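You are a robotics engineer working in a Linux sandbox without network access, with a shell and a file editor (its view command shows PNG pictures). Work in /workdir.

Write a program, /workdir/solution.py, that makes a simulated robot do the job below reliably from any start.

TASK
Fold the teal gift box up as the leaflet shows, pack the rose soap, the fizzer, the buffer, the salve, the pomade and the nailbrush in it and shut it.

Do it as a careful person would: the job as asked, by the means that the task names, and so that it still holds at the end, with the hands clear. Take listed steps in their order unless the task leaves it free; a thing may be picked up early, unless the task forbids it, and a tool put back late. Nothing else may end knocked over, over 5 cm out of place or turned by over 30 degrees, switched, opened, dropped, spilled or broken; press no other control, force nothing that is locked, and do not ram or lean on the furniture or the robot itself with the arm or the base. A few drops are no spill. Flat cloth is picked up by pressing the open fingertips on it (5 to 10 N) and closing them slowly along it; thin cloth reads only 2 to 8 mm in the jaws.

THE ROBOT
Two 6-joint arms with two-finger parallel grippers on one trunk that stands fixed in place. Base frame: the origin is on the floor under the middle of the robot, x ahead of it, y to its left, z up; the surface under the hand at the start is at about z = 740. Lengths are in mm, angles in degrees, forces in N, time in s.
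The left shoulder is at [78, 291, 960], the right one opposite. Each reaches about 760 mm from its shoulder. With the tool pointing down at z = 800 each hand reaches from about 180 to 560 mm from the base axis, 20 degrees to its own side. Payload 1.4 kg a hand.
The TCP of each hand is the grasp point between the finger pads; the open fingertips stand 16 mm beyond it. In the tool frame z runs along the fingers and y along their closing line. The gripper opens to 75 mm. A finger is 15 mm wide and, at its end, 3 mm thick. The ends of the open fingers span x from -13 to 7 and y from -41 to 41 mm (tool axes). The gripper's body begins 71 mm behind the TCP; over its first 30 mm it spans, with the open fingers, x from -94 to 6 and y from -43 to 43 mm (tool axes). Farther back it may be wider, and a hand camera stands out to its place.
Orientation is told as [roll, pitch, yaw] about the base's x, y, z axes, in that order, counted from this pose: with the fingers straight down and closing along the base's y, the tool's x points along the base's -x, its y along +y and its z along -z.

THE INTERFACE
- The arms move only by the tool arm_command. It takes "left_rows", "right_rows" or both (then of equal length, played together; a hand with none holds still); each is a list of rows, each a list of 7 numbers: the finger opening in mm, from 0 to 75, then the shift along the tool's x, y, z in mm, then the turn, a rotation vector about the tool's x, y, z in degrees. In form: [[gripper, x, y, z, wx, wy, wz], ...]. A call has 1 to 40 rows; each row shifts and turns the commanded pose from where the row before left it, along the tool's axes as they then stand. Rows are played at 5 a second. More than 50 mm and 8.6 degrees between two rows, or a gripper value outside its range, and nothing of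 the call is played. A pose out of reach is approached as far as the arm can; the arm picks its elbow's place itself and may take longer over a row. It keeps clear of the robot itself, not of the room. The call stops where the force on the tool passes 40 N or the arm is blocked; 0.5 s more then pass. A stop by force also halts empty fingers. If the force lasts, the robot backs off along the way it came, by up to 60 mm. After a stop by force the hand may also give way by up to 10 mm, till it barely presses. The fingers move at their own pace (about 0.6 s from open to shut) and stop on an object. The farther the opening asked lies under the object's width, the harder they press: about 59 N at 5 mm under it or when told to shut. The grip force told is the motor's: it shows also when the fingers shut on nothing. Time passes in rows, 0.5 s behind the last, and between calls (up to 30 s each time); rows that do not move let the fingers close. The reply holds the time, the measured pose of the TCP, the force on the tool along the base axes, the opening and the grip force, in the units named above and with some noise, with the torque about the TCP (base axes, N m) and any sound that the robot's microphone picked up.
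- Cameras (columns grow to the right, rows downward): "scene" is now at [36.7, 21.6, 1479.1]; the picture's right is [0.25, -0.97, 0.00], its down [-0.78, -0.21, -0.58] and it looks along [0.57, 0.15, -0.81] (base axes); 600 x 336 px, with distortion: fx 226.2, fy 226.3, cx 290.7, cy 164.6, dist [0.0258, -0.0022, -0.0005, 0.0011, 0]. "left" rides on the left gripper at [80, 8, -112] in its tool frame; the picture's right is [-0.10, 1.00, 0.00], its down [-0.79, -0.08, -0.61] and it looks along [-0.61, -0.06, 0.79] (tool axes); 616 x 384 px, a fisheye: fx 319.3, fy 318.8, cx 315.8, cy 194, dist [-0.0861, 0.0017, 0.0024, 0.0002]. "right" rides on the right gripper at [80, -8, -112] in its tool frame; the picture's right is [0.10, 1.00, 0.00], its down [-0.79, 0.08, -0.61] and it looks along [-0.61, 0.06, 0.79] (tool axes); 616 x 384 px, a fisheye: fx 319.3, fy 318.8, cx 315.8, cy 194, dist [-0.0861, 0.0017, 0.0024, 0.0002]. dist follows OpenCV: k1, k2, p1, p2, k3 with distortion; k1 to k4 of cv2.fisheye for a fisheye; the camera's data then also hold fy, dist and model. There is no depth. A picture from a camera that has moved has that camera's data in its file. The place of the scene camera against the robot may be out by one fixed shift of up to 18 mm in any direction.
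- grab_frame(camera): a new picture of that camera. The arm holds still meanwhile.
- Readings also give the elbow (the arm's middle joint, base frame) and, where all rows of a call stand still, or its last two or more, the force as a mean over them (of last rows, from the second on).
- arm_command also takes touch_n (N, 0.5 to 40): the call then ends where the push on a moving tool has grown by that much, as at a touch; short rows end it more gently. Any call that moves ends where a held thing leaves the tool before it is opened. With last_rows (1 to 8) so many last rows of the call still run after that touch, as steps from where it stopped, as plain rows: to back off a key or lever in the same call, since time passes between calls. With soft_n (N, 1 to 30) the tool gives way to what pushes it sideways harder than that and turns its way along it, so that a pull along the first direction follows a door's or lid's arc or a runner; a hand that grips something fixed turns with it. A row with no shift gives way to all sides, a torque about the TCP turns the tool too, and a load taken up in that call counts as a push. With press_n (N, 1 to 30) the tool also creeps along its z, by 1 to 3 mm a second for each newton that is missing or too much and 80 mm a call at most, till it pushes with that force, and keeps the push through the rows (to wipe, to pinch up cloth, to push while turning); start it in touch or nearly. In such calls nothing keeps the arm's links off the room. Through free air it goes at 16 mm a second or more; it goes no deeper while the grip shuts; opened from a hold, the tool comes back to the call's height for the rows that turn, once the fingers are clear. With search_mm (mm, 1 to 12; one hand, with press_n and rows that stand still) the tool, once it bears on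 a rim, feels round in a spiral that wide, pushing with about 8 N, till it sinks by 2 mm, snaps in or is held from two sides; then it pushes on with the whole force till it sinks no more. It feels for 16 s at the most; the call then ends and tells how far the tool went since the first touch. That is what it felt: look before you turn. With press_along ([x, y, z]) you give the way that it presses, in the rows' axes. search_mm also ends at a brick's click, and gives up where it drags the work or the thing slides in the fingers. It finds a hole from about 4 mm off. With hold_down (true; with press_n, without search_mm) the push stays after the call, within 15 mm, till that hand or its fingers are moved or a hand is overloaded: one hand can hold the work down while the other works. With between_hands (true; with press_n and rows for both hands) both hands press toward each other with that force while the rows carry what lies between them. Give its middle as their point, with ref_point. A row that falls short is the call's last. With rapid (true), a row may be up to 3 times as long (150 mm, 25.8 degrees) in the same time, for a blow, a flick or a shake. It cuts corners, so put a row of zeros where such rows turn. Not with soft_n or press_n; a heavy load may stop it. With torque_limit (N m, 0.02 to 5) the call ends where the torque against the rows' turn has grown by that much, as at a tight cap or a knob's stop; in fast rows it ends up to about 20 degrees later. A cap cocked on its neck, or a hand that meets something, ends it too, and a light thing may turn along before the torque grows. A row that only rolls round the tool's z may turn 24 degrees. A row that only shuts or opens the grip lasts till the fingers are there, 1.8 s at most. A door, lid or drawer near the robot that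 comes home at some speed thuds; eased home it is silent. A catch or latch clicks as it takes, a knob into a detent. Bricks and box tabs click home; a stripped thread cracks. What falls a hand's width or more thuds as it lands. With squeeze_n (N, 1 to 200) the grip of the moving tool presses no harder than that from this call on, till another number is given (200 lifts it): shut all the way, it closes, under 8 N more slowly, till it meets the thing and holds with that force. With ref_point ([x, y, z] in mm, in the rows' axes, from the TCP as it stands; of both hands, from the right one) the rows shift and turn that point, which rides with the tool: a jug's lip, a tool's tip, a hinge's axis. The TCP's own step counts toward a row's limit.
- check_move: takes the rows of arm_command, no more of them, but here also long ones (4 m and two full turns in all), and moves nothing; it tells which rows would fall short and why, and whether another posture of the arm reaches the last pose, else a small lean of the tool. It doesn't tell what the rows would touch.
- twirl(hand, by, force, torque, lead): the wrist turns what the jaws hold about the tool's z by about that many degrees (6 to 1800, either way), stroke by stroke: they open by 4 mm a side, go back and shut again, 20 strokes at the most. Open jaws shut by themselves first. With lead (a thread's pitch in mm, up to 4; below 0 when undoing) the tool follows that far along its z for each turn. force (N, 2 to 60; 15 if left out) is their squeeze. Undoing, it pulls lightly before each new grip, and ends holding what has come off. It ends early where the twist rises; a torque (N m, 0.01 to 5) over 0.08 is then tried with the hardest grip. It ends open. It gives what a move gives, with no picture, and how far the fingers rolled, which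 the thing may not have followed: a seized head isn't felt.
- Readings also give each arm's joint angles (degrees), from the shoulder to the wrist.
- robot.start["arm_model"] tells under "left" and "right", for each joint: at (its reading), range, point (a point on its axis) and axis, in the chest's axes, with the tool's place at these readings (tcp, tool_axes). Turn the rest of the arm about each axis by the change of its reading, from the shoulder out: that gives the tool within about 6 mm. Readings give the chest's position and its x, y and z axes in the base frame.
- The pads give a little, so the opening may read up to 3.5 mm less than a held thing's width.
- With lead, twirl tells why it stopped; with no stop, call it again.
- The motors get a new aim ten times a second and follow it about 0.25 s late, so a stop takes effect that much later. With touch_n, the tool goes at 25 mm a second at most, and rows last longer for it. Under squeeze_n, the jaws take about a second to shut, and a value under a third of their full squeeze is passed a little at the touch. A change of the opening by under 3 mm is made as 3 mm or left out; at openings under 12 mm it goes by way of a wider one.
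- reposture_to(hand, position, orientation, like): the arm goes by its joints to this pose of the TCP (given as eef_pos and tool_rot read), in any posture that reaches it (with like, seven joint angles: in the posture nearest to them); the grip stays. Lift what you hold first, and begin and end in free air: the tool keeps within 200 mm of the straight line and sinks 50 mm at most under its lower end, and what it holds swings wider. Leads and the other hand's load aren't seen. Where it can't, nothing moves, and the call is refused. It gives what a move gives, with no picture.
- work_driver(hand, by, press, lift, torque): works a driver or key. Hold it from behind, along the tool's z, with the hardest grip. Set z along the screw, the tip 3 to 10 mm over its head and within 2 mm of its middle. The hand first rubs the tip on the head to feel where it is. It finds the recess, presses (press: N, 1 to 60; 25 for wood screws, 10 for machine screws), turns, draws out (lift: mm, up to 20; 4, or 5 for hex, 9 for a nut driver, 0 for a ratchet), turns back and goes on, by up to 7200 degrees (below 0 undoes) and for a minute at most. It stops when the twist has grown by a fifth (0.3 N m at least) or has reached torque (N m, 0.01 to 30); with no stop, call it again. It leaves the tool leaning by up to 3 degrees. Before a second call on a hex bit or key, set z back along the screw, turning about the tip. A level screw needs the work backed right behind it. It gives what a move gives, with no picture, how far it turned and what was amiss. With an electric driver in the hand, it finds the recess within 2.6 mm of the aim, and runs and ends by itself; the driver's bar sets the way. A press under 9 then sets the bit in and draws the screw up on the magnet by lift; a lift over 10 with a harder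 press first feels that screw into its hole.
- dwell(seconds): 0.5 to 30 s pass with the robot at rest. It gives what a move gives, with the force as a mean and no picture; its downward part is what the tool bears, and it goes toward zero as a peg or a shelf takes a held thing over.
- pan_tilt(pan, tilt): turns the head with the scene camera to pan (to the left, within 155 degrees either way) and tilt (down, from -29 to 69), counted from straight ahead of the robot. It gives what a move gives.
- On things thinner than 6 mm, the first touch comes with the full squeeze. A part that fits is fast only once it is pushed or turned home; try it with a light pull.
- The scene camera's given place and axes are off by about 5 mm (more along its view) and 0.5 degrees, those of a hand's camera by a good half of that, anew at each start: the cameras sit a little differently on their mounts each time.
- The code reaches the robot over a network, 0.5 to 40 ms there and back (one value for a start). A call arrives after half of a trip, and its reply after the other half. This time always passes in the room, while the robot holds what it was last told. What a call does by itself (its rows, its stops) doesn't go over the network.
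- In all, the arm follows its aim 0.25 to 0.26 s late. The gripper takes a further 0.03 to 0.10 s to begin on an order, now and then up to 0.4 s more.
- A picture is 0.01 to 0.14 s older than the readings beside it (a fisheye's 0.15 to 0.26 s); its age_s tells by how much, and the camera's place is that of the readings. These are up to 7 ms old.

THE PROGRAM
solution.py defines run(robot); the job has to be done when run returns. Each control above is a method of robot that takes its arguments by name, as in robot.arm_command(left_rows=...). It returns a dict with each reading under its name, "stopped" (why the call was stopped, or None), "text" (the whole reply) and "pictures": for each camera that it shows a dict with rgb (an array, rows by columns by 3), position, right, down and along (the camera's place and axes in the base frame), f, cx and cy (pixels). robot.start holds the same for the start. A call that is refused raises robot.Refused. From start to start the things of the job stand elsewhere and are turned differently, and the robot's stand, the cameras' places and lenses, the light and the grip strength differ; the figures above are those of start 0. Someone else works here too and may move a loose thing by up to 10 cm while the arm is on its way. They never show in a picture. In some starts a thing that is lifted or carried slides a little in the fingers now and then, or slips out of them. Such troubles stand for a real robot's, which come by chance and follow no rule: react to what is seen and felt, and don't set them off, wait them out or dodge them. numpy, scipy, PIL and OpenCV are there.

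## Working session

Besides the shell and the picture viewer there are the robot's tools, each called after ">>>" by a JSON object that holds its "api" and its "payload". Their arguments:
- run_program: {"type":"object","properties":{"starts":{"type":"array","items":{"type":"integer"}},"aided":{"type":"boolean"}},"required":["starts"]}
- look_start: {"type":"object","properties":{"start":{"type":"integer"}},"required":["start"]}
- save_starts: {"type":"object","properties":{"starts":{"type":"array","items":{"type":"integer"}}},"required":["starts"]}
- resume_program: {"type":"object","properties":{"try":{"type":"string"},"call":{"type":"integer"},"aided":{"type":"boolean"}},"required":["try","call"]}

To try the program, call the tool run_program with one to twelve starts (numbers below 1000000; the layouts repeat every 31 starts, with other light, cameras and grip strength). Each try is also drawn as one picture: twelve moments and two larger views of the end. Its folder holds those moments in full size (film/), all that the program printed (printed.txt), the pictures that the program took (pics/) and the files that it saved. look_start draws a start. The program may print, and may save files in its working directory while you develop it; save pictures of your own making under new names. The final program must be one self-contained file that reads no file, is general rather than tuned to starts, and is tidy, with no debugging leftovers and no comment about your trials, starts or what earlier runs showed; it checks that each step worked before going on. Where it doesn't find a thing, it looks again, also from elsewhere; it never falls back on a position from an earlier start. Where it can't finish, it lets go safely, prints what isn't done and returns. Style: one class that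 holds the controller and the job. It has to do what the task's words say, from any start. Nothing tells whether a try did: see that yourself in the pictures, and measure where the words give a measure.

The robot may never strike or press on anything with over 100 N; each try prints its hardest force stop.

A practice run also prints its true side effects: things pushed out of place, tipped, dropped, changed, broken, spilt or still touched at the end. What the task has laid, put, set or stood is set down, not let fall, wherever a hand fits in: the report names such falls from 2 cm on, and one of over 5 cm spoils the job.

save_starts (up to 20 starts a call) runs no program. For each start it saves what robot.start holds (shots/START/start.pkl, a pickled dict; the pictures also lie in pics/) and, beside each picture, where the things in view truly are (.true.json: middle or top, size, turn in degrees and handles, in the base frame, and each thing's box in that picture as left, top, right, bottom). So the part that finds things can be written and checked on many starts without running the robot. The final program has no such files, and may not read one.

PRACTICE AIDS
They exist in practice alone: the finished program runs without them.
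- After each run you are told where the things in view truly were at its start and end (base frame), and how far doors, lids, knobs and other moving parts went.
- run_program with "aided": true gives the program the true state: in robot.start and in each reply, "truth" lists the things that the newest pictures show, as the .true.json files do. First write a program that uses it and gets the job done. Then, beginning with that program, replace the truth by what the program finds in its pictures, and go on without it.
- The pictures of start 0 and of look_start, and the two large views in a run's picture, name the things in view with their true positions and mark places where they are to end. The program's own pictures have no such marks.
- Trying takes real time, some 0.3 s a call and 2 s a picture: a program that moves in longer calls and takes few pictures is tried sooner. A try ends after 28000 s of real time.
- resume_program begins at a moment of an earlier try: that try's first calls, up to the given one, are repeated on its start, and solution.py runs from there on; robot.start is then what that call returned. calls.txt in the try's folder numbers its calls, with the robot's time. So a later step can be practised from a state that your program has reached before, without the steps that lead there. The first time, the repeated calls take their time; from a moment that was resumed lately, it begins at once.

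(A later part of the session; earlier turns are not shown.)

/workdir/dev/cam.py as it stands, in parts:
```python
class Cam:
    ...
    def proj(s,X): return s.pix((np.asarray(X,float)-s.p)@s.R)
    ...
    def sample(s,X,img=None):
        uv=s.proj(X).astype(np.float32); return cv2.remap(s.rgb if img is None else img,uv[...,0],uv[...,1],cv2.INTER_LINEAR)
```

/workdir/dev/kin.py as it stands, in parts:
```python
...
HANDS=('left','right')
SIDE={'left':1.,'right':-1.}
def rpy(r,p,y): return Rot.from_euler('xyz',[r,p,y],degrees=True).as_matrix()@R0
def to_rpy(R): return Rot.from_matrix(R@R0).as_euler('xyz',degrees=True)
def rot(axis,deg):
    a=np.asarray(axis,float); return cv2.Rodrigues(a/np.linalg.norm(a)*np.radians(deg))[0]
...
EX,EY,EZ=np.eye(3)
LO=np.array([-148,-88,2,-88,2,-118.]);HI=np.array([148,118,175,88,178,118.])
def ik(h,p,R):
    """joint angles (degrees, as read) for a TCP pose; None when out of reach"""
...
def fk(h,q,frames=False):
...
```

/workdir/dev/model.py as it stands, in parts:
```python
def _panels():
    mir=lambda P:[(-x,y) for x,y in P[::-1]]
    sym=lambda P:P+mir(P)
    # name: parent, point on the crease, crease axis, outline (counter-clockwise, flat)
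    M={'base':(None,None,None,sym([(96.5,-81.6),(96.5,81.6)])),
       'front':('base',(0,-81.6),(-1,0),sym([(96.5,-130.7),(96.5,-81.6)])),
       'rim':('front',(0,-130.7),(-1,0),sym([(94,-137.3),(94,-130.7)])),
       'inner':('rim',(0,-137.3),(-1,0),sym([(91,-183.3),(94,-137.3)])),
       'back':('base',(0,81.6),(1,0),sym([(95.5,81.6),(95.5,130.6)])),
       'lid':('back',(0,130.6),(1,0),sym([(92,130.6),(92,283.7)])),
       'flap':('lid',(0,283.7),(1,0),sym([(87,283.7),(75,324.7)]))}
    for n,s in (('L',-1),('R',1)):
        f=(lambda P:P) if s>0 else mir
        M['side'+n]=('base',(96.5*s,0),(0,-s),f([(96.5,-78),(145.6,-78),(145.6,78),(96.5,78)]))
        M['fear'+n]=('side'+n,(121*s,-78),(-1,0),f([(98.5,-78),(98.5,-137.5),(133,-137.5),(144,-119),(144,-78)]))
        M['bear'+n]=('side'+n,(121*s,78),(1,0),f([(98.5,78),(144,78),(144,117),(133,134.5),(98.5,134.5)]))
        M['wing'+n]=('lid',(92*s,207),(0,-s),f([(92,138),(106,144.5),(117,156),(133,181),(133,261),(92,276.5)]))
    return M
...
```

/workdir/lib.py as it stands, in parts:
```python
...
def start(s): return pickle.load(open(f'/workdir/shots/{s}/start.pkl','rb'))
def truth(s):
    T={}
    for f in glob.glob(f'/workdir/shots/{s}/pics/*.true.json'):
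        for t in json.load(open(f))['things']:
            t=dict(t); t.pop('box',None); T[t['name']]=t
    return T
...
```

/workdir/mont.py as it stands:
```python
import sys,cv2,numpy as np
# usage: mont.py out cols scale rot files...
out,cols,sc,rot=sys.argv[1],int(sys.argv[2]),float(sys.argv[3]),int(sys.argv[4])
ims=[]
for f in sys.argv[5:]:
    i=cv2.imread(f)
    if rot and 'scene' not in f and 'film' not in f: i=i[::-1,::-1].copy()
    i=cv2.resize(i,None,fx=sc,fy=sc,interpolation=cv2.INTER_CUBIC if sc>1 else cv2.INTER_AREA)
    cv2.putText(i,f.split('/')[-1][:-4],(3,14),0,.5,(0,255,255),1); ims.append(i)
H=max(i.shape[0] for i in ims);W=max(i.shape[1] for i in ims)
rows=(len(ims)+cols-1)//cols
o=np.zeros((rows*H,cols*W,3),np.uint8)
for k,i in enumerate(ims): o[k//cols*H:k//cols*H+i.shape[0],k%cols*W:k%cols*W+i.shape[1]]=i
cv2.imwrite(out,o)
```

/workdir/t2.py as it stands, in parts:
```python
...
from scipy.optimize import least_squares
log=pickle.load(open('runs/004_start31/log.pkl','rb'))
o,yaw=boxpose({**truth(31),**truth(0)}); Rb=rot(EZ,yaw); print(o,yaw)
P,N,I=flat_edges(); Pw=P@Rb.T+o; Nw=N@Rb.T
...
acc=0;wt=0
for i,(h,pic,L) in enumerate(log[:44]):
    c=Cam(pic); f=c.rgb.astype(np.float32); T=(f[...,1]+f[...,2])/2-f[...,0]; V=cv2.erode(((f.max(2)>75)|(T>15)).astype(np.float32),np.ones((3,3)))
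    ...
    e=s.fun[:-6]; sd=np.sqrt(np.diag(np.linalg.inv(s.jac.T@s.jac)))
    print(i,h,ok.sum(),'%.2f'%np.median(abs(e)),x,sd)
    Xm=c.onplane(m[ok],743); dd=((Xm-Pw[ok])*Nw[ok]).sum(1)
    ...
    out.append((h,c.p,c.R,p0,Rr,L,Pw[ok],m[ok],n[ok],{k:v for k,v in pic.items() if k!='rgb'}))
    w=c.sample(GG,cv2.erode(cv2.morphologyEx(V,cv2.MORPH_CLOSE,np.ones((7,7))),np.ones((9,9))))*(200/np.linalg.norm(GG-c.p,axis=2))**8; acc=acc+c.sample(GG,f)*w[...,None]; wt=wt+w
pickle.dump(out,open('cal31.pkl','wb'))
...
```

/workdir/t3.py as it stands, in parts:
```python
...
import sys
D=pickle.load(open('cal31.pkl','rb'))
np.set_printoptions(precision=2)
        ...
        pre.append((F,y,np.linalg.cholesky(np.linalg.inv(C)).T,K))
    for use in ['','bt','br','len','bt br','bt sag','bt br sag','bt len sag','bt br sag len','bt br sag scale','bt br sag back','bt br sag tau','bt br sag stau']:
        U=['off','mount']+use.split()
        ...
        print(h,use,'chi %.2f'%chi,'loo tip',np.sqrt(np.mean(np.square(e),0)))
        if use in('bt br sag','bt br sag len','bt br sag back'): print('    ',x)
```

>>> {"api": "run_program", "payload": {"starts": [31,0,11,4,13], "aided": true}}

```text
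start 31: the program ran to its end; ended at 210 s after 162 calls; force stops 0; side effects: none; picture: runs/005_start31/film.png
truly, at the start (base frame, mm): teal gift box middle [359.0, 27.0, 741.0], turned -3.0 degrees; rose soap middle [613.0, -288.0, 750.0], turned -164.0 degrees; teal gift box inside top [359.0, 28.0, 743.0], turned -3.0 degrees; fizzer middle [375.0, -283.0, 750.0], turned 110.0 degrees; buffer middle [538.0, 491.0, 750.0], turned -153.0 degrees; salve middle [450.0, -396.0, 749.0], turned -7.0 degrees; pomade middle [365.0, 473.0, 749.0], turned -169.0 degrees; nailbrush middle [549.0, 362.0, 750.0], turned -120.0 degrees; teal gift box lid flap middle [375.0, 330.0, 741.0], turned to 0.0 degrees (shut 90.0, open 0.0); teal gift box left lid wing middle [260.0, 243.0, 741.0], turned to 0.0 degrees (shut 90.0, open 0.0); teal gift box lid middle [370.0, 234.0, 741.0], turned to 0.0 degrees (shut 90.0, open 0.0); teal gift box inner wall middle [351.0, -135.0, 741.0], turned to -0.0 degrees (shut 90.0, open 0.0); teal gift box wall top middle [352.0, -107.0, 741.0], turned to -0.0 degrees (shut 90.0, open 0.0); teal gift box left back ear middle [244.0, 139.0, 741.0], turned to 0.0 degrees (shut 90.0, open 0.0); teal gift box right lid wing middle [481.0, 231.0, 741.0], turned to 0.0 degrees (shut 90.0, open 0.0); teal gift box front wall middle [354.0, -79.0, 741.0], turned to -0.0 degrees (shut 90.0, open 0.0)
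truly, at the end (base frame, mm): teal gift box middle [359.0, 27.0, 741.0], turned -3.0 degrees; rose soap middle [613.0, -288.0, 750.0], turned -164.0 degrees; teal gift box inside top [359.0, 28.0, 743.0], turned -3.0 degrees; fizzer middle [375.0, -283.0, 750.0], turned 110.0 degrees; buffer middle [538.0, 491.0, 750.0], turned -153.0 degrees; salve middle [450.0, -396.0, 749.0], turned -7.0 degrees; pomade middle [365.0, 473.0, 749.0], turned -169.0 degrees; nailbrush middle [549.0, 362.0, 750.0], turned -120.0 degrees; teal gift box lid flap middle [375.0, 330.0, 741.0], turned to 0.0 degrees (shut 90.0, open 0.0); teal gift box left lid wing middle [260.0, 243.0, 741.0], turned to 0.0 degrees (shut 90.0, open 0.0); teal gift box lid middle [370.0, 234.0, 741.0], turned to 0.0 degrees (shut 90.0, open 0.0); teal gift box right lid wing middle [481.0, 231.0, 741.0], turned to 0.0 degrees (shut 90.0, open 0.0); teal gift box inner wall middle [351.0, -135.0, 741.0], turned to -0.0 degrees (shut 90.0, open 0.0); teal gift box left back ear middle [244.0, 139.0, 741.0], turned to 0.0 degrees (shut 90.0, open 0.0); teal gift box back wall middle [365.0, 133.0, 741.0], turned to -0.0 degrees (shut 90.0, open 0.0); teal gift box wall top middle [352.0, -107.0, 741.0], turned to -0.0 degrees (shut 90.0, open 0.0)
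truly, parts that move: teal gift box lid flap turns from 90 (shut) to 0 (open) degrees: 0 at the start, 0 to 0 on the way, 0 at the end; teal gift box left lid wing turns from 90 (shut) to 0 (open) degrees: 0 at the start, 0 to 0 on the way, 0 at the end; teal gift box lid turns from 90 (shut) to 0 (open) degrees: 0 at the start, 0 to 0 on the way, 0 at the end; teal gift box inner wall turns from 90 (shut) to 0 (open) degrees: -0 at the start, -0 to -0 on the way, -0 at the end; teal gift box wall top turns from 90 (shut) to 0 (open) degrees: -0 at the start, -0 to -0 on the way, -0 at the end; teal gift box left back ear turns from 90 (shut) to 0 (open) degrees: 0 at the start, 0 to 0 on the way, 0 at the end; teal gift box right lid wing turns from 90 (shut) to 0 (open) degrees: 0 at the start, 0 to 0 on the way, 0 at the end; teal gift box front wall turns from 90 (shut) to 0 (open) degrees: -0 at the start, -0 to -0 on the way, -0 at the end

start 0: the program ran to its end; ended at 211 s after 162 calls; force stops 0; side effects: none; picture: runs/005_start0/film.png
truly, at the start (base frame, mm): teal gift box middle [359.0, 27.0, 741.0], turned -3.0 degrees; rose soap middle [613.0, -288.0, 750.0], turned -164.0 degrees; teal gift box inside top [359.0, 28.0, 743.0], turned -3.0 degrees; fizzer middle [375.0, -283.0, 750.0], turned 110.0 degrees; buffer middle [538.0, 491.0, 750.0], turned -153.0 degrees; salve middle [450.0, -396.0, 749.0], turned -7.0 degrees; pomade middle [365.0, 473.0, 749.0], turned -169.0 degrees; nailbrush middle [549.0, 362.0, 750.0], turned -120.0 degrees; teal gift box left back ear middle [244.0, 139.0, 741.0], turned to 0.0 degrees (shut 90.0, open 0.0); teal gift box back wall middle [365.0, 133.0, 741.0], turned to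 -0.0 degrees (shut 90.0, open 0.0); teal gift box left lid wing middle [260.0, 243.0, 741.0], turned to 0.0 degrees (shut 90.0, open 0.0); teal gift box lid middle [370.0, 234.0, 741.0], turned to 0.0 degrees (shut 90.0, open 0.0); teal gift box left side middle [238.0, 33.0, 741.0], turned to 0.0 degrees (shut 90.0, open 0.0); teal gift box lid flap middle [375.0, 330.0, 741.0], turned to 0.0 degrees (shut 90.0, open 0.0); teal gift box right back ear middle [486.0, 126.0, 741.0], turned to 0.0 degrees (shut 90.0, open 0.0); teal gift box right lid wing middle [481.0, 231.0, 741.0], turned to 0.0 degrees (shut 90.0, open 0.0)
truly, at the end (base frame, mm): teal gift box middle [359.0, 27.0, 741.0], turned -3.0 degrees; rose soap middle [613.0, -288.0, 750.0], turned -164.0 degrees; teal gift box inside top [359.0, 28.0, 743.0], turned -3.0 degrees; fizzer middle [375.0, -283.0, 750.0], turned 110.0 degrees; buffer middle [538.0, 491.0, 750.0], turned -153.0 degrees; salve middle [450.0, -396.0, 749.0], turned -7.0 degrees; pomade middle [365.0, 473.0, 749.0], turned -169.0 degrees; nailbrush middle [549.0, 362.0, 750.0], turned -120.0 degrees; teal gift box lid flap middle [375.0, 330.0, 741.0], turned to 0.0 degrees (shut 90.0, open 0.0); teal gift box left lid wing middle [260.0, 243.0, 741.0], turned to 0.0 degrees (shut 90.0, open 0.0); teal gift box lid middle [370.0, 234.0, 741.0], turned to 0.0 degrees (shut 90.0, open 0.0); teal gift box right lid wing middle [481.0, 231.0, 741.0], turned to 0.0 degrees (shut 90.0, open 0.0); teal gift box inner wall middle [351.0, -135.0, 741.0], turned to -0.0 degrees (shut 90.0, open 0.0); teal gift box left back ear middle [244.0, 139.0, 741.0], turned to 0.0 degrees (shut 90.0, open 0.0); teal gift box back wall middle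 [365.0, 133.0, 741.0], turned to -0.0 degrees (shut 90.0, open 0.0); teal gift box wall top middle [352.0, -107.0, 741.0], turned to -0.0 degrees (shut 90.0, open 0.0)
truly, parts that move: teal gift box left back ear turns from 90 (shut) to 0 (open) degrees: 0 at the start, 0 to 0 on the way, 0 at the end; teal gift box back wall turns from 90 (shut) to 0 (open) degrees: -0 at the start, -0 to -0 on the way, -0 at the end; teal gift box left lid wing turns from 90 (shut) to 0 (open) degrees: 0 at the start, 0 to 0 on the way, 0 at the end; teal gift box lid turns from 90 (shut) to 0 (open) degrees: 0 at the start, 0 to 0 on the way, 0 at the end; teal gift box left side turns from 90 (shut) to 0 (open) degrees: 0 at the start, 0 to 0 on the way, 0 at the end; teal gift box lid flap turns from 90 (shut) to 0 (open) degrees: 0 at the start, 0 to 0 on the way, 0 at the end; teal gift box right back ear turns from 90 (shut) to 0 (open) degrees: 0 at the start, 0 to 0 on the way, 0 at the end; teal gift box right lid wing turns from 90 (shut) to 0 (open) degrees: 0 at the start, 0 to 0 on the way, 0 at the end

start 11: the program ran to its end; ended at 206 s after 162 calls; force stops 0; side effects: none; picture: runs/005_start11/film.png
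truly, at the start (base frame, mm): teal gift box middle [423.0, -20.0, 741.0], turned 1.0 degrees; rose soap middle [379.0, -350.0, 750.0], turned 11.0 degrees; teal gift box inside top [423.0, -19.0, 743.0], turned 1.0 degrees; fizzer middle [521.0, -285.0, 750.0], turned -5.0 degrees; buffer middle [522.0, 473.0, 750.0], turned -28.0 degrees; salve middle [588.0, -413.0, 749.0], turned 2.0 degrees; pomade middle [288.0, 306.0, 749.0], turned -44.0 degrees; nailbrush middle [656.0, 193.0, 750.0], turned 163.0 degrees; teal gift box lid flap middle [416.0, 283.0, 741.0], turned to 0.0 degrees (shut 90.0, open 0.0); teal gift box left lid wing middle [307.0, 188.0, 741.0], turned to 0.0 degrees (shut 90.0, open 0.0); teal gift box lid middle [418.0, 187.0, 741.0], turned to 0.0 degrees (shut 90.0, open 0.0); teal gift box right lid wing middle [529.0, 193.0, 741.0], turned to 0.0 degrees (shut 90.0, open 0.0); teal gift box inner wall middle [427.0, -182.0, 741.0], turned to -0.0 degrees (shut 90.0, open 0.0)
truly, at the end (base frame, mm): teal gift box middle [427.0, -36.0, 742.0], turned 11.0 degrees; rose soap middle [379.0, -350.0, 750.0], turned 11.0 degrees; teal gift box inside top [427.0, -34.0, 743.0], turned 11.0 degrees; fizzer middle [521.0, -285.0, 750.0], turned -5.0 degrees; buffer middle [522.0, 473.0, 750.0], turned -28.0 degrees; salve middle [588.0, -413.0, 749.0], turned 2.0 degrees; pomade middle [288.0, 306.0, 749.0], turned -44.0 degrees; nailbrush middle [656.0, 193.0, 750.0], turned 163.0 degrees; teal gift box lid flap middle [369.0, 262.0, 741.0], turned to 0.0 degrees (shut 90.0, open 0.0); teal gift box left lid wing middle [278.0, 149.0, 742.0], turned to 0.0 degrees (shut 90.0, open 0.0); teal gift box lid middle [388.0, 167.0, 741.0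], turned to 0.0 degrees (shut 90.0, open 0.0); teal gift box right lid wing middle [496.0, 192.0, 742.0], turned to 0.0 degrees (shut 90.0, open 0.0); teal gift box inner wall middle [458.0, -195.0, 742.0], turned to 0.0 degrees (shut 90.0, open 0.0); teal gift box wall top middle [453.0, -168.0, 741.0], turned to 0.0 degrees (shut 90.0, open 0.0); teal gift box back wall middle [407.0, 68.0, 742.0], turned to -0.0 degrees (shut 90.0, open 0.0); teal gift box left back ear middle [288.0, 45.0, 742.0], turned to 0.1 degrees (shut 90.0, open 0.0)
truly, parts that move: teal gift box lid flap turns from 90 (shut) to 0 (open) degrees: 0 at the start, 0 to 0 on the way, 0 at the end; teal gift box left lid wing turns from 90 (shut) to 0 (open) degrees: 0 at the start, 0 to 0 on the way, 0 at the end; teal gift box lid turns from 90 (shut) to 0 (open) degrees: 0 at the start, 0 to 0 on the way, 0 at the end; teal gift box right lid wing turns from 90 (shut) to 0 (open) degrees: 0 at the start, 0 to 0 on the way, 0 at the end; teal gift box inner wall turns from 90 (shut) to 0 (open) degrees: -0 at the start, -0 to -0 on the way, 0 at the end; teal gift box left back ear turns from 90 (shut) to 0 (open) degrees: 0 at the start, 0 to 0.1 on the way, 0.1 at the end; teal gift box back wall turns from 90 (shut) to 0 (open) degrees: -0 at the start, -0 to -0 on the way, -0 at the end; teal gift box left front ear turns from 90 (shut) to 0 (open) degrees: -0 at the start, -0 to 0.1 on the way, 0.1 at the end

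start 4: the program ran to its end; ended at 207 s after 162 calls; force stops 0; side effects: none; picture: runs/005_start4/film.png
truly, at the start (base frame, mm): teal gift box middle [370.0, -33.0, 741.0], turned 6.0 degrees; rose soap middle [366.0, -306.0, 750.0], turned 145.0 degrees; teal gift box inside top [370.0, -31.0, 743.0], turned 6.0 degrees; fizzer middle [271.0, -266.0, 750.0], turned 46.0 degrees; buffer middle [625.0, 332.0, 750.0], turned -147.0 degrees; salve middle [535.0, -290.0, 749.0], turned 146.0 degrees; pomade middle [495.0, 450.0, 749.0], turned -69.0 degrees; nailbrush middle [412.0, 462.0, 750.0], turned 131.0 degrees; teal gift box front wall middle [381.0, -139.0, 741.0], turned to -0.0 degrees (shut 90.0, open 0.0); teal gift box left front ear middle [261.0, -152.0, 741.0], turned to -0.0 degrees (shut 90.0, open 0.0); teal gift box wall top middle [384.0, -166.0, 741.0], turned to -0.0 degrees (shut 90.0, open 0.0); teal gift box left side middle [249.0, -46.0, 741.0], turned to 0.0 degrees (shut 90.0, open 0.0); teal gift box inner wall middle [387.0, -194.0, 741.0], turned to -0.0 degrees (shut 90.0, open 0.0); teal gift box right front ear middle [501.0, -127.0, 741.0], turned to -0.0 degrees (shut 90.0, open 0.0); teal gift box back wall middle [359.0, 73.0, 741.0], turned to -0.0 degrees (shut 90.0, open 0.0); teal gift box left back ear middle [238.0, 60.0, 741.0], turned to 0.0 degrees (shut 90.0, open 0.0)
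truly, at the end (base frame, mm): teal gift box middle [370.0, -33.0, 741.0], turned 6.0 degrees; rose soap middle [366.0, -306.0, 750.0], turned 145.0 degrees; teal gift box inside top [370.0, -31.0, 743.0], turned 6.0 degrees; fizzer middle [271.0, -266.0, 750.0], turned 46.0 degrees; buffer middle [625.0, 332.0, 750.0], turned -147.0 degrees; salve middle [535.0, -290.0, 749.0], turned 146.0 degrees; pomade middle [495.0, 450.0, 749.0], turned -69.0 degrees; nailbrush middle [412.0, 462.0, 750.0], turned 131.0 degrees; teal gift box lid flap middle [338.0, 269.0, 741.0], turned to 0.0 degrees (shut 90.0, open 0.0); teal gift box inner wall middle [387.0, -194.0, 741.0], turned to -0.0 degrees (shut 90.0, open 0.0); teal gift box lid middle [348.0, 173.0, 741.0], turned to 0.0 degrees (shut 90.0, open 0.0); teal gift box left front ear middle [261.0, -152.0, 741.0], turned to -0.0 degrees (shut 90.0, open 0.0); teal gift box left lid wing middle [237.0, 165.0, 741.0], turned to 0.0 degrees (shut 90.0, open 0.0); teal gift box wall top middle [384.0, -166.0, 741.0], turned to -0.0 degrees (shut 90.0, open 0.0); teal gift box right lid wing middle [458.0, 188.0, 741.0], turned to 0.0 degrees (shut 90.0, open 0.0); teal gift box front wall middle [381.0, -139.0, 741.0], turned to -0.0 degrees (shut 90.0, open 0.0)
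truly, parts that move: teal gift box front wall turns from 90 (shut) to 0 (open) degrees: -0 at the start, -0 to -0 on the way, -0 at the end; teal gift box left front ear turns from 90 (shut) to 0 (open) degrees: -0 at the start, -0 to -0 on the way, -0 at the end; teal gift box wall top turns from 90 (shut) to 0 (open) degrees: -0 at the start, -0 to -0 on the way, -0 at the end; teal gift box left side turns from 90 (shut) to 0 (open) degrees: 0 at the start, 0 to 0 on the way, 0 at the end; teal gift box inner wall turns from 90 (shut) to 0 (open) degrees: -0 at the start, -0 to -0 on the way, -0 at the end; teal gift box right front ear turns from 90 (shut) to 0 (open) degrees: -0 at the start, -0 to -0 on the way, -0 at the end; teal gift box back wall turns from 90 (shut) to 0 (open) degrees: -0 at the start, -0 to -0 on the way, -0 at the end; teal gift box left back ear turns from 90 (shut) to 0 (open) degrees: 0 at the start, 0 to 0 on the way, 0 at the end

start 13: the program ran to its end; ended at 224 s after 162 calls; force stops 0; side effects: none; picture: runs/005_start13/film.png
truly, at the start (base frame, mm): teal gift box middle [403.0, -71.0, 741.0], turned -1.0 degrees; rose soap middle [397.0, -323.0, 750.0], turned -7.0 degrees; teal gift box inside top [403.0, -70.0, 743.0], turned -1.0 degrees; fizzer middle [476.0, -370.0, 750.0], turned 78.0 degrees; buffer middle [215.0, 158.0, 750.0], turned 158.0 degrees; salve middle [366.0, -457.0, 749.0], turned 74.0 degrees; pomade middle [260.0, 259.0, 749.0], turned 91.0 degrees; nailbrush middle [687.0, 195.0, 750.0], turned 118.0 degrees; teal gift box left front ear middle [280.0, -177.0, 741.0], turned to -0.0 degrees (shut 90.0, open 0.0); teal gift box wall top middle [401.0, -206.0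, 741.0], turned to -0.0 degrees (shut 90.0, open 0.0); teal gift box inner wall middle [401.0, -233.0, 741.0], turned to -0.0 degrees (shut 90.0, open 0.0); teal gift box front wall middle [402.0, -178.0, 741.0], turned to -0.0 degrees (shut 90.0, open 0.0); teal gift box left side middle [282.0, -70.0, 741.0], turned to 0.0 degrees (shut 90.0, open 0.0); teal gift box left back ear middle [283.0, 36.0, 741.0], turned to 0.0 degrees (shut 90.0, open 0.0); teal gift box left lid wing middle [295.0, 140.0, 741.0], turned to 0.0 degrees (shut 90.0, open 0.0); teal gift box right front ear middle [523.0, -180.0, 741.0], turned to -0.0 degrees (shut 90.0, open 0.0)
truly, at the end (base frame, mm): teal gift box middle [403.0, -71.0, 741.0], turned -1.0 degrees; rose soap middle [397.0, -323.0, 750.0], turned -7.0 degrees; teal gift box inside top [403.0, -70.0, 743.0], turned -1.0 degrees; fizzer middle [476.0, -370.0, 750.0], turned 78.0 degrees; buffer middle [215.0, 158.0, 750.0], turned 158.0 degrees; salve middle [366.0, -457.0, 749.0], turned 74.0 degrees; pomade middle [260.0, 259.0, 749.0], turned 91.0 degrees; nailbrush middle [687.0, 195.0, 750.0], turned 118.0 degrees; teal gift box lid flap middle [407.0, 232.0, 741.0], turned to 0.0 degrees (shut 90.0, open 0.0); teal gift box inner wall middle [401.0, -233.0, 741.0], turned to -0.0 degrees (shut 90.0, open 0.0); teal gift box left front ear middle [280.0, -177.0, 741.0], turned to -0.0 degrees (shut 90.0, open 0.0); teal gift box wall top middle [401.0, -206.0, 741.0], turned to -0.0 degrees (shut 90.0, open 0.0); teal gift box front wall middle [402.0, -178.0, 741.0], turned to -0.0 degrees (shut 90.0, open 0.0); teal gift box left lid wing middle [295.0, 140.0, 741.0], turned to 0.0 degrees (shut 90.0, open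 0.0); teal gift box lid middle [406.0, 136.0, 741.0], turned to 0.0 degrees (shut 90.0, open 0.0); teal gift box right front ear middle [523.0, -180.0, 741.0], turned to -0.0 degrees (shut 90.0, open 0.0)
truly, parts that move: teal gift box left front ear turns from 90 (shut) to 0 (open) degrees: -0 at the start, -0 to -0 on the way, -0 at the end; teal gift box wall top turns from 90 (shut) to 0 (open) degrees: -0 at the start, -0 to -0 on the way, -0 at the end; teal gift box inner wall turns from 90 (shut) to 0 (open) degrees: -0 at the start, -0 to -0 on the way, -0 at the end; teal gift box front wall turns from 90 (shut) to 0 (open) degrees: -0 at the start, -0 to -0 on the way, -0 at the end; teal gift box left side turns from 90 (shut) to 0 (open) degrees: 0 at the start, 0 to 0 on the way, 0 at the end; teal gift box left back ear turns from 90 (shut) to 0 (open) degrees: 0 at the start, 0 to 0 on the way, 0 at the end; teal gift box left lid wing turns from 90 (shut) to 0 (open) degrees: 0 at the start, 0 to 0 on the way, 0 at the end; teal gift box right front ear turns from 90 (shut) to 0 (open) degrees: -0 at the start, -0 to -0 on the way, -0 at the end
```

```bash
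cd /workdir && sed -i 's/(92,138),(106,144.5),(117,156),(133,181)/(92,137.5),(100,139.5),(108,144),(117.5,154.5),(133,181)/' dev/model.py && python3 - <<'E'
s=open('t2.py').read()
s=s.replace("log=pickle.load(open('runs/004_start31/log.pkl','rb'))","import sys; st=int(sys.argv[1]); log=pickle.load(open(f'runs/005_start{st}/log.pkl','rb'))")
s=s.replace("{**truth(31),**truth(0)}","{t['name']:t for l in log for t in l[2]['truth']}").replace('log[:44]','log[:48]').replace("'cal31.pkl'","f'calb{st}.pkl'")
s=s.replace("    print(i,h,ok.sum(),'%.2f'%np.median(abs(e)),x,sd)","    if ok.sum()<60 or np.median(abs(e))>.3 or abs(x[:3]).max()>7: print('bad',i,h,ok.sum(),'%.2f'%np.median(abs(e)),x); continue")
s=s[:s.index("    w=c.sample(GG")]+"pickle.dump(out,open(f'calb{st}.pkl','wb'))\n"
open('t2b.py','w').write(s)
s=open('t3.py').read()
s=s.replace("'cal31.pkl'","f'calb{sys.argv[1]}.pkl'").replace("for use in ['','bt','br','len','bt br','bt sag','bt br sag','bt len sag','bt br sag len','bt br sag scale','bt br sag back','bt br sag tau','bt br sag stau']","for use in ['bt br sag','bt br sag len','bt br sag scale','bt br sag back','bt br sag stau']").replace("if use in('bt br sag','bt br sag len','bt br sag back')","if use=='bt br sag back'")
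open('t3b.py','w').write(s)
E
for s in 31 0 4 13; do python3 t2b.py $s; python3 t3b.py $s; done
```

```text
[359.3  26.8 740. ] -3.012806408624683
bad 13 left 59 0.13 [ -3.7  -2.4  -0.2 -12.1  -6.9  -2.2]
left bt br sag chi 2.07 loo tip [0.81 1.31 0.55]
left bt br sag len chi 1.98 loo tip [0.75 1.2  0.5 ]
left bt br sag scale chi 1.85 loo tip [0.81 1.13 0.54]
left bt br sag back chi 2.06 loo tip [0.82 1.36 0.55]
     [ 0.32 -0.22  0.77 -3.05  1.2   0.05  0.5  -0.79  0.84 -3.79  1.34 -0.16 -9.29 -1.98 -0.57 -0.1  -1.3   0.07  0.03  0.4   0.55  0.03  0.07]
left bt br sag stau chi 1.99 loo tip [0.8  1.4  0.66]
right bt br sag chi 2.40 loo tip [0.89 1.19 0.88]
right bt br sag len chi 1.99 loo tip [0.82 0.8  0.75]
right bt br sag scale chi 2.00 loo tip [0.9  0.92 0.71]
right bt br sag back chi 2.32 loo tip [0.84 1.16 0.86]
     [  0.12   1.23   0.12  -3.73  -0.87   2.32  -1.46  -1.43   1.93   4.76  -0.85  -3.88 -13.3   -3.6    3.34   0.04  -1.52   0.02   0.06   0.04   0.62   0.15   0.08]
right bt br sag stau chi 2.10 loo tip [0.96 1.09 0.85]
[359.3  26.8 740. ] -3.012806408624683
left bt br sag chi 2.02 loo tip [0.84 1.33 0.64]
left bt br sag len chi 1.92 loo tip [0.76 1.27 0.54]
left bt br sag scale chi 1.82 loo tip [0.82 1.19 0.65]
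left bt br sag back chi 2.02 loo tip [0.85 1.36 0.63]
     [ 0.33 -0.38  0.94 -3.12  1.24  0.52 -0.09  1.04  1.11 -3.98  0.04 -0.11 -8.85 -1.79 -0.89 -0.13 -1.31  0.08  0.03  0.45  0.73  0.02  0.03]
left bt br sag stau chi 2.00 loo tip [0.86 1.4  0.67]
right bt br sag chi 2.28 loo tip [0.85 1.14 0.86]
right bt br sag len chi 1.91 loo tip [0.77 0.76 0.71]
right bt br sag scale chi 1.84 loo tip [0.86 0.86 0.67]
right bt br sag back chi 2.21 loo tip [0.79 1.13 0.83]
     [  0.07   1.07   0.15  -3.67  -0.88   2.26  -0.69  -0.65   1.41   1.54   1.29  -5.09 -13.45  -3.13   2.47   0.01  -1.54   0.03   0.06   0.09   0.5    0.14   0.1 ]
right bt br sag stau chi 1.96 loo tip [0.87 1.05 0.83]
[369.8 -32.9 740. ] 6.029326706055164
left bt br sag chi 2.04 loo tip [1.09 1.43 0.96]
left bt br sag len chi 2.01 loo tip [1.09 1.44 0.91]
left bt br sag scale chi 1.86 loo tip [0.99 1.39 0.89]
left bt br sag back chi 2.01 loo tip [1.1  1.43 0.98]
     [-0.72  0.26  0.11 -1.47 -2.64  1.53 -1.23 -1.53 -0.93  1.2   1.62 -3.96 -4.07  3.78  1.19  0.03 -1.09  0.05  0.09  0.5   0.55  0.05  0.08]
left bt br sag stau chi 1.99 loo tip [1.07 1.46 1.01]
right bt br sag chi 2.65 loo tip [1.32 1.18 0.8 ]
right bt br sag len chi 2.43 loo tip [1.25 0.98 1.09]
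right bt br sag scale chi 2.25 loo tip [1.23 0.95 0.98]
right bt br sag back chi 2.59 loo tip [1.35 1.24 0.77]
     [ 0.01  0.29 -0.13  4.37 -0.42 -1.16  0.26 -4.1   4.15  3.07  2.07 -0.79 19.62 -0.35 -4.26  0.74 -1.17  0.03  0.16  0.13  1.07  0.16  0.01]
right bt br sag stau chi 2.62 loo tip [1.35 1.18 0.91]
[402.9 -71.4 740. ] -0.7129281268983028
left bt br sag chi 2.21 loo tip [0.93 1.23 0.43]
left bt br sag len chi 2.14 loo tip [1.05 1.11 0.46]
left bt br sag scale chi 1.94 loo tip [0.9  1.13 0.4 ]
left bt br sag back chi 2.11 loo tip [0.86 1.27 0.46]
     [-0.06  0.51  0.08  2.39 -0.04  2.88 -1.53 -0.96 -0.53  0.36  1.08 -1.84 10.94  3.03 -1.58 -0.38 -1.14  0.03  0.06  0.28  0.46  0.11  0.13]
left bt br sag stau chi 1.92 loo tip [0.89 1.06 0.45]
right bt br sag chi 2.28 loo tip [0.81 1.17 0.64]
right bt br sag len chi 1.97 loo tip [0.79 1.06 0.75]
right bt br sag scale chi 1.91 loo tip [0.77 1.08 0.71]
right bt br sag back chi 2.23 loo tip [0.76 1.17 0.63]
     [ 0.12  0.2   0.09 -2.1   0.2  -2.26 -4.56  0.61  0.64 -0.13  0.23  1.18 -8.6   2.72 -1.07 -0.02 -1.4   0.08  0.01  0.3   0.67  0.1   0.08]
right bt br sag stau chi 2.05 loo tip [0.7  1.04 0.66]
```

```bash
cd /workdir && python3 - <<'E'
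from lib import *
np.set_printoptions(precision=2)
for st in (31,0,11,4,13):
  tr=pickle.load(open(f'runs/005_start{st}/tr.pkl','rb'))
  for h in HANDS:
    E=[];S=[];E0=[];T=[]
    for hh,path,L0,L in tr:
        if hh!=h: continue
        q=np.delete(L[h+'_joint angles'],2); E.append(q-path[-1]); S.append(path[-1]-path[-4]);E0.append(np.delete(L0[h+'_joint angles'],2)-path[-1])
        p,_,O,A=fk(h,q,True); T.append([np.cross(A[j],p-O[j])@L[h+'_force']/1000+A[j]@L[h+'_moment'] for j in range(6)])
    E=np.array(E);S=np.array(S);T=np.array(T)
    o=[]
    for j in range(6):
        m=abs(S[:,j])>1.0; A=np.column_stack([np.ones(m.sum()),-np.sign(S[m,j])]); x=np.linalg.lstsq(A,E[m,j])[0]; k=np.polyfit(np.radians(E[:,j]),T[:,j],1); o.append([*x,np.std(A@x-E[m,j]),k[0],k[1],np.std(np.polyval(k,np.radians(E[:,j]))-T[:,j])])
    o=np.array(o).T; print(st,h[0],'off',o[0],'band',o[1],'sd',o[2]); 
    if st in(31,4):print('     kp',o[3],'t0',o[4],'sd',o[5],'settle',np.abs(E-E0).mean(0))
E
```

```text
31 l off [-11.96   5.28  -7.75   2.95  -7.91  -4.22] band [ 2.    0.02 -0.57 -0.37  1.1   0.61] sd [3.17 4.26 4.02 3.19 2.48 2.87]
     kp [ 1.34 -0.13 -4.64  7.75 -0.99 -0.5 ] t0 [ 0.38  0.23 -0.18 -0.09 -0.19  0.03] sd [0.35 0.54 1.14 0.73 0.12 0.15] settle [0.03 0.03 0.02 0.03 0.02 0.02]
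31 r off [-0.01  0.06  0.03 -0.03  0.05 -0.04] band [0.3  0.71 0.6  0.4  0.44 0.49] sd [0.15 0.25 0.39 0.29 0.2  0.17]
     kp [ 49.61 -29.61  85.18 -50.34  -1.96   3.74] t0 [ 0.06  0.09  0.12  0.09 -0.04  0.01] sd [0.26 0.31 0.68 0.75 0.13 0.13] settle [0.03 0.02 0.03 0.04 0.02 0.04]
0 l off [-12.53   5.56  -8.04   3.02  -8.32  -4.43] band [ 2.07 -0.02 -0.7  -0.39  1.12  0.57] sd [3.3  4.41 4.19 3.41 2.64 3.05]
0 r off [ 0.03  0.1  -0.04  0.03  0.05 -0.1 ] band [0.32 0.76 0.57 0.44 0.39 0.36] sd [0.2  0.25 0.36 0.29 0.19 0.12]
11 l off [ 0.16  0.65 -1.87  1.17 -1.06  1.07] band [0.75 0.55 0.03 0.28 0.64 0.47] sd [0.56 0.56 1.03 0.78 0.5  0.83]
11 r off [ 10.94  -1.47  13.08  -9.    13.57 -38.81] band [1.   0.96 4.63 1.06 1.36 2.35] sd [ 8.15 10.44 21.68 18.72 12.41 13.62]
4 l off [-0.34  3.94 -6.46  3.51  1.45  3.  ] band [0.79 0.56 0.27 0.5  0.65 0.77] sd [1.29 2.03 2.   1.64 0.8  1.64]
     kp [ 3.39 -0.19 -1.54 -2.44 -2.08  1.42] t0 [ 0.02  0.14  0.05  0.31  0.09 -0.06] sd [0.34 0.54 1.36 0.97 0.12 0.13] settle [0.02 0.03 0.05 0.03 0.02 0.05]
4 r off [-2.36 -0.31  0.49 -1.    0.15  0.61] band [0.36 0.64 0.83 0.74 0.6  0.51] sd [3.09 0.61 1.07 1.75 0.48 1.17]
     kp [ -0.43 -20.35  11.34   0.94   3.1    1.91] t0 [-0.    0.16 -0.04  0.02  0.   -0.03] sd [0.41 0.36 1.33 0.98 0.13 0.1 ] settle [0.03 0.07 0.1  0.08 0.01 0.05]
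13 l off [-0.    0.04 -0.16  0.3   0.04  0.07] band [0.3  0.69 0.43 0.48 0.39 0.47] sd [0.14 0.16 0.28 0.32 0.14 0.18]
13 r off [ 0.03  0.03 -0.04 -0.1  -0.04 -0.01] band [0.24 0.86 0.6  0.39 0.36 0.46] sd [0.11 0.2  0.34 0.32 0.18 0.14]
```

```bash
cd /workdir && python3 - <<'E'
from lib import *
for st in (31,11,4):
  tr=pickle.load(open(f'runs/005_start{st}/tr.pkl','rb'))
  prev=0
  for i,(h,path,L0,L) in enumerate(tr):
        p,R=fk(h,path[-1]); e=L[h+'_eef_pos']-p; a=np.degrees(Rot.from_matrix(R.T@rpy(*L[h+'_tool_rot'])).magnitude())
        if i==24: prev=0
        if (np.linalg.norm(e)>12 or a>3) and not prev: print(st,i,h,p,e,a,'\n   from',path[0],'mid',path[10],'to',path[-1],'got',np.delete(L[h+'_joint angles'],2)); prev=1
E
```

```text
31 2 left [226.9 160.4 814. ] [39.8 19.5  0.8] 11.414383655801993 
   from [ -2.   26.7 112.1  28.8  78.5  21.7] mid [ 22.4   3.3 143.3  11.5 100.3  21.3] to [ 60.9  -0.8 151.7  16.4 126.7  37.1] got [ 42.9  -2.6 151.   11.  115.3  27.6]
11 7 left [409.9 -28.3 791.4] [ 7.7 -4.7 10.3] 1.5353215071121276 
   from [ 15.9   3.1 126.2  38.8  92.2  67.3] mid [ 24.7  32.4 100.7  39.5  74.8  46.3] to [31.7 70.4 44.1 67.1 61.2 23.3] got [31.4 71.7 39.3 69.5 60.5 24.3]
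11 26 right [302.5  -4.1 804.9] [ 10.8 -47.2  -1. ] 36.10025437902253 
   from [ 51.8  20.5 150.8 -18.8 119.8 -73.2] mid [ 61.9  33.8 117.4  20.4 136.4   2.9] to [ 63.   47.3  84.5  60.5 132.5  69.1] got [ 62.3  37.7 106.4  34.6 136.9  24.4]
4 0 left [226.2 298.7 816.5] [ 9.5 -4.2  7.6] 4.643928499423955 
   from [ 18.5   7.  116.5  54.8  88.9  16.1] mid [  2.1  -9.3 143.2  35.   71.1 -22. ] to [-24.4  -1.7 150.9  37.5  51.6 -75.3] got [-19.7  -5.5 150.6  35.5  54.4 -65.1]
4 41 right [270.6 -62.3 807.9] [ 29.8 -15.5  -4. ] 8.892556682901205 
   from [ 48.4  30.4 113.8  27.6 111.4 -45.6] mid [ 56.4  27.9 117.3  30.3 109.9 -50. ] to [ 64.1  26.6 118.6  33.6 108.1 -53.5] got [ 58.3  27.4 118.6  30.2 109.4 -51.1]
```

```bash
cd /workdir
python3 - <<'E'
from lib import *
log=pickle.load(open('runs/005_start31/log.pkl','rb'))
ims=[]
for i,mo in ((1,(-4.1,1.25,0.2)),(25,(4.76,-.6,-3))):
    h,pic,L=log[i]; c=Cam(pic); p=np.array(L[h+'_eef_pos']);R=rpy(*L[h+'_tool_rot']); c.p=R.T@(c.p-p)+mo; c.R=R.T@c.R; print(c.p,L[h+'_opening'])
    g=(np.median([log[i+4*k][1]['rgb'] for k in range(6)],0)/255)**.5*255
    S=4;X,Z=np.meshgrid(np.arange(-80,20,1/S),np.arange(-80,25,1/S))
    for y in (-37.5,37.5):
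        im=c.sample(np.stack([X,X*0+y,Z],-1),g.astype(np.uint8))[...,::-1].copy()
        for x in range(-80,20,10):
            for z in range(-80,25,10): cv2.circle(im,((x+80)*S,(z+80)*S),2 if x==0==z else 1,(0,0,255),-1)
        ims.append(im)
cv2.imwrite('v/a.png',np.hstack(ims))
E
```

```text
[  76.4    9.1 -109.9] 74.9
[  84.8   -9.  -114.4] 74.9
```

View /workdir/v/a.png

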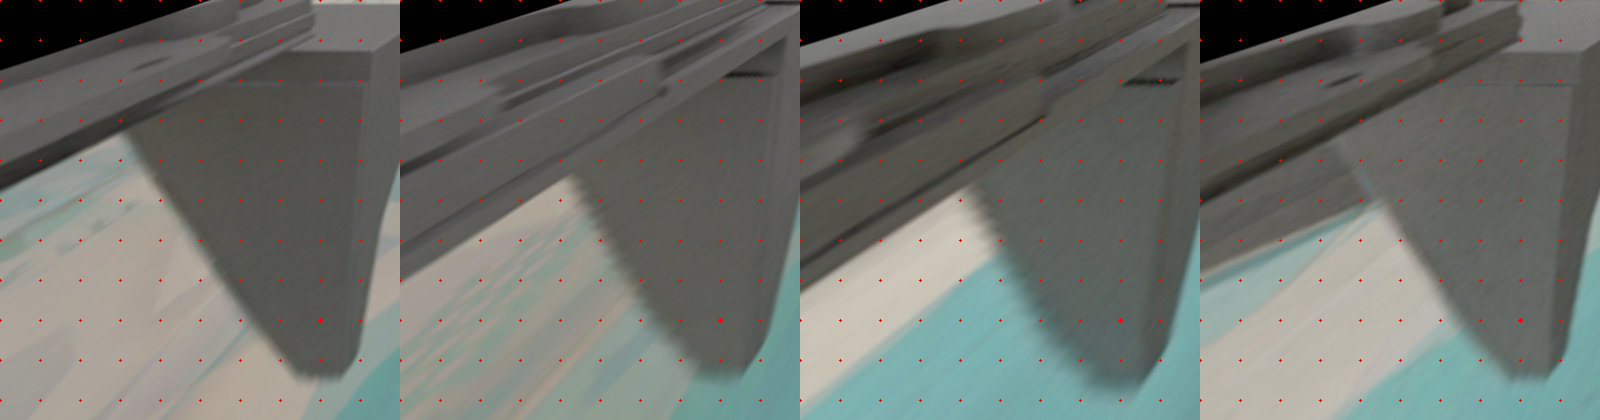

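```bash
cd /workdir && cat > dev/cal.py <<'E'
def rotv(v): return cv2.Rodrigues(np.radians(np.asarray(v,float)))[0]
def grav(O,A,R):
    C=np.array([(O[1]+O[2])/2,(O[2]+O[3])/2,(O[3]+O[4])/2,O[4]+62*R[:,2]+10*R[:,0]]); m=np.array([1.3,.9,.45,1.15])*9.81e-3
    return np.array([(m[j-1:]@(C[j-1:]-O[j]))[:2]@[A[j][1],-A[j][0]] for j in range(1,5)])
# offsets 0:6, base shift 6:9, base tilt 9:11, sag 11:15, mount turn 15:18, mount shift 18:21
def true_fk(h,q,c):
    _,R,O,A=fk(h,q,True); q=q+c[:6]; q[1:5]+=c[11:15]*grav(O,A,R)
    p,R=fk(h,q); T=rotv([c[9],c[10],0])
    return T@(p-O[0])+O[0]+c[6:9],T@R
def true_ik(h,p,R,c):
    T=rotv([c[9],c[10],0]); B=np.array([60,300*SIDE[h],960.])
    q=ik(h,T.T@(p-B-c[6:9])+B,T.T@R)
    if q is None: return None
    q=q-c[:6]; _,R,O,A=fk(h,q,True); q[1:5]-=c[11:15]*grav(O,A,R)
    return q
E
echo "exec(open('/workdir/dev/cal.py').read())" >> lib.py
cat > t4.py <<'E'
from lib import *
from scipy.optimize import least_squares
D=pickle.load(open('cal31.pkl','rb'))+pickle.load(open('calb31.pkl','rb'))
out={}
for h in HANDS:
    pre=[]
    for hh,pt,Rt,p0,R0_,L,Pw,m,n,pic in D:
        if hh!=h: continue
        p=np.array(L[h+'_eef_pos']);R=rpy(*L[h+'_tool_rot']); pre.append((ik(h,p,R),R.T@(p0-p),R.T@R0_,Cam({**pic,'rgb':None}),Pw[::3],m[::3],n[::3]))
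    def r(x):
        o=[x*.1,x[15:18]*3]
        for q,cp,cR,c,Pw,m,n in pre:
            p,R=true_fk(h,q,x); c.p=p+R@(cp+x[18:21]); c.R=R@rotv(x[15:18])@cR; o.append(((c.proj(Pw)-m)*n).sum(1))
        return np.concatenate(o)
    s=least_squares(r,np.zeros(21),loss='soft_l1'); out[h]=s.x.round(3).tolist(); print(np.median(abs(s.fun)))
open('dev/c31.py','w').write('CAL='+repr(out)+'\n'); print(out)
E
python3 t4.py
cat > dev/ctl.py <<'E'
BAND=np.array([.28,.72,.55,.42,.4,.45])
KP=np.array([80,80,80,40,10,10.])
TIP=np.array([0,0,16.])
TABLE=740.
class C:
    def __init__(s,robot,cal):
        s.r=robot; s.L=robot.start; s.cal={h:np.array(cal[h]) for h in HANDS}; s.log=[]
        s.cmd={};s.qd={};s.lead={};s.push={}
        s.G={h:float(np.clip(s.L[h+'_opening'],0,75)) for h in HANDS}
        for h in HANDS: s.sync(h)
        s.ang={}
    def q(s,h):
        q=ik(h,np.array(s.L[h+'_eef_pos']),rpy(*s.L[h+'_tool_rot'])); r=np.delete(s.L[h+'_joint angles'],2)
        return r if q is None else np.clip(q,r-.05,r+.05)
    def sync(s,h):
        q=s.q(h); s.cmd[h]=fk(h,q); s.qd[h]=q; s.lead[h]=np.zeros(6); s.push[h]=np.zeros(3)
    def pose(s,h,pt=TIP):
        p,R=true_fk(h,s.q(h),s.cal[h]); return p+R@pt,R
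    def aim(s,h,pt=TIP):
        p,R=true_fk(h,s.qd[h],s.cal[h]); return p+R@pt,R
    def row(s,h):
        p,R,O,A=fk(h,s.qd[h],True); tau=np.cross(A,p+R@TIP-O)@s.push[h]/1000
        p,R=fk(h,s.qd[h]+s.lead[h]+np.degrees(tau/KP)); p0,R0_=s.cmd[h]; s.cmd[h]=(p,R)
        return [s.G[h],*map(float,R0_.T@(p-p0)),*map(float,Rot.from_matrix(R0_.T@R).as_rotvec(degrees=True))]
    def rows(s,h,p=None,R=None,g=None,push=None,step=25,ang=6,pt=TIP):
        p0,Ra=s.aim(h,pt); p=p0 if p is None else np.array(p,float); R=Ra if R is None else R
        if g is not None: s.G[h]=float(g)
        f0=s.push[h]; f1=f0 if push is None else np.array(push,float)
        rv=Rot.from_matrix(Ra.T@R).as_rotvec(degrees=True)
        n=max(1,int(np.ceil(max(np.linalg.norm(p-p0)/step,np.linalg.norm(rv)/ang,np.linalg.norm(f1-f0)/3))))
        out=[]
        for t in np.arange(1,n+1)/n:
            Rt=Ra@rotv(rv*t); q=true_ik(h,p0+(p-p0)*t-Rt@pt,Rt,s.cal[h])
            if q is None or (q<LO).any() or (q>HI).any(): raise RuntimeError(f'unreachable {h} {p} {to_rpy(R)} t={t} {q}')
            dq=q-s.qd[h]; lim=np.maximum(BAND,abs(s.lead[h])-.05*abs(dq))
            s.lead[h]=np.clip(s.lead[h]+3*dq,-lim,lim); s.qd[h]=q; s.push[h]=f0+(f1-f0)*t; out.append(s.row(h))
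        return out
    def play(s,say=None,**rows):
        n=max(map(len,rows.values()))
        rows={h:r+[[s.G[h]]+[0.]*6]*(n-len(r)) for h,r in rows.items()}
        for i in range(0,n,40):
            s.L=s.r.arm_command(**{h+'_rows':r[i:i+40] for h,r in rows.items()})
            ex=[l for l in s.L['text'].split('\n') if not l.startswith(('time','left_','right_','chest','head','left joints','right joints'))]
            if ex or s.L['stopped']: print('  !!',s.L['time'],ex,s.L['stopped'])
        for h in rows:
            if say: s.tell(h,say)
    def tell(s,h,say):
        p=s.pose(h)[0]
        print('%.0f'%s.L['time'],say,h[0],'tip',s.tobox(p),'err',s.Rb.T@(p-s.aim(h)[0]),'F',s.Rb.T@s.L[h+'_force'],s.state())
    def move(s,h,*a,say=None,**k): s.play(say,**{h:s.rows(h,*a,**k)})
    def settle(s,h,tol=1.2,n=3):
        for _ in range(n):
            if np.linalg.norm(s.pose(h)[0]-s.aim(h)[0])<tol: return
            e=s.qd[h]-s.q(h); l=s.lead[h]
            s.lead[h]=np.where(abs(e)<.07,l,np.sign(e)*np.maximum(np.sign(e)*l+abs(e),.7*BAND))
            s.play(**{h:[s.row(h)]})
    def state(s):
        o=[]
        for t in s.L.get('truth',[]):
            n=t['name'][14:]
            if 'now' in t and abs(s.ang.get(n,0)-t['now'])>.4: s.ang[n]=t['now']; o.append('%s=%.0f'%(n,t['now']))
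            if t['name']=='teal gift box':
                b=(*t['centre'],t['yaw'],t['tilt'])
                if b!=s.ang.get('box'): s.ang['box']=b; o.append('box=%g,%g,%g y%g t%g'%b)
        return ' '.join(o)
    def snap(s,c):
        r=s.r.grab_frame(camera=c); pic=r['pictures'][c]
        if 'truth' in r: s.L['truth']=r['truth']
        s.log.append((c,pic,{k:v for k,v in s.L.items() if k not in('pictures','text')}))
        return pic
    def wait(s,t): s.L=s.r.dwell(seconds=t)
    def setbox(s,o,yaw): s.o=np.array([o[0],o[1],TABLE]); s.Rb=rot(EZ,yaw)
    def W(s,x,y,z): return s.o+s.Rb@[x,y,z]
    def tobox(s,p): return s.Rb.T@(p-s.o)
    def save(s): pickle.dump(s.log,open('log.pkl','wb'))
E
cat > mk.sh <<'E'
cat dev/kin.py dev/cam.py dev/model.py dev/cal.py dev/c31.py dev/ctl.py - > solution.py
E
sh mk.sh <<'E'
def run(robot):
    c=C(robot,CAL); c.setbox((359.3,26.8),-3.0); Rb=c.Rb
    c.snap('scene')
    c.move('right',c.W(0,60,60),Rb@rpy(0,-15,60),g=0,say='over')
    c.move('right',c.W(0,60,12),step=8,say='near'); c.settle('right'); c.tell('right','settled')
    for z in (8,5,3,1): c.move('right',c.W(0,60,z),say='z%d'%z)
    c.move('right',c.W(0,60,3))
    for f in (2,5,10,15,20,12):
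        c.move('right',push=(0,0,-f),say='f%d'%f)
        h='right';L=c.L;p,_,O,A=fk(h,c.q(h),True); tau=np.cross(A,p-O)@L[h+'_force']/1000+A@L[h+'_moment']
        print('    dq',(c.q(h)-ik(h,*c.cmd[h])).round(2).tolist(),'tau',tau.round(2).tolist())
    R=Rb@rpy(-25,0,0); h='left'
    c.move(h,c.W(0,338,60),R,g=0)
    c.move(h,c.W(0,338,8),step=8); c.settle(h)
    c.move(h,c.W(0,338,1),push=(0,0,-2),step=3,say='down')
    c.move(h,c.W(0,327.5,1),push=(0,-1,-1),step=3,say='in')
    c.move(h,push=(0,-4,0),say='press')
    c.snap('left'); c.snap('scene')
    for a in (5,10,20,30,40,50,60):
        u=np.array([0,np.cos(np.radians(a)),np.sin(np.radians(a))])
        c.move(h,c.W(*(np.array([0,286.5,1])+41*u)),push=-4*Rb@u,step=3,say='arc%d'%a)
    c.snap('left'); c.snap('right'); c.snap('scene')
    c.move(h,c.W(0,330,70),push=(0,0,0),step=5,say='off')
    for i in range(3): c.wait(5); c.tell(h,'wait')
    c.snap('left')
E
```

```text
0.4453368309566966
0.4337180690412761
{'left': [0.227, -0.269, 0.788, -3.054, 1.195, -0.138, -9.437, -2.533, -0.692, -0.159, -1.366, 0.084, 0.051, 0.459, 0.909, 0.103, -0.091, 0.045, -4.143, 1.816, 0.545], 'right': [0.035, 0.01, 0.949, -3.736, -0.902, 2.475, -12.046, -1.814, 1.516, -0.069, -1.384, 0.076, -0.006, 0.428, 0.882, -0.008, -0.005, -0.0, 4.29, -0.82, -4.088]}
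```

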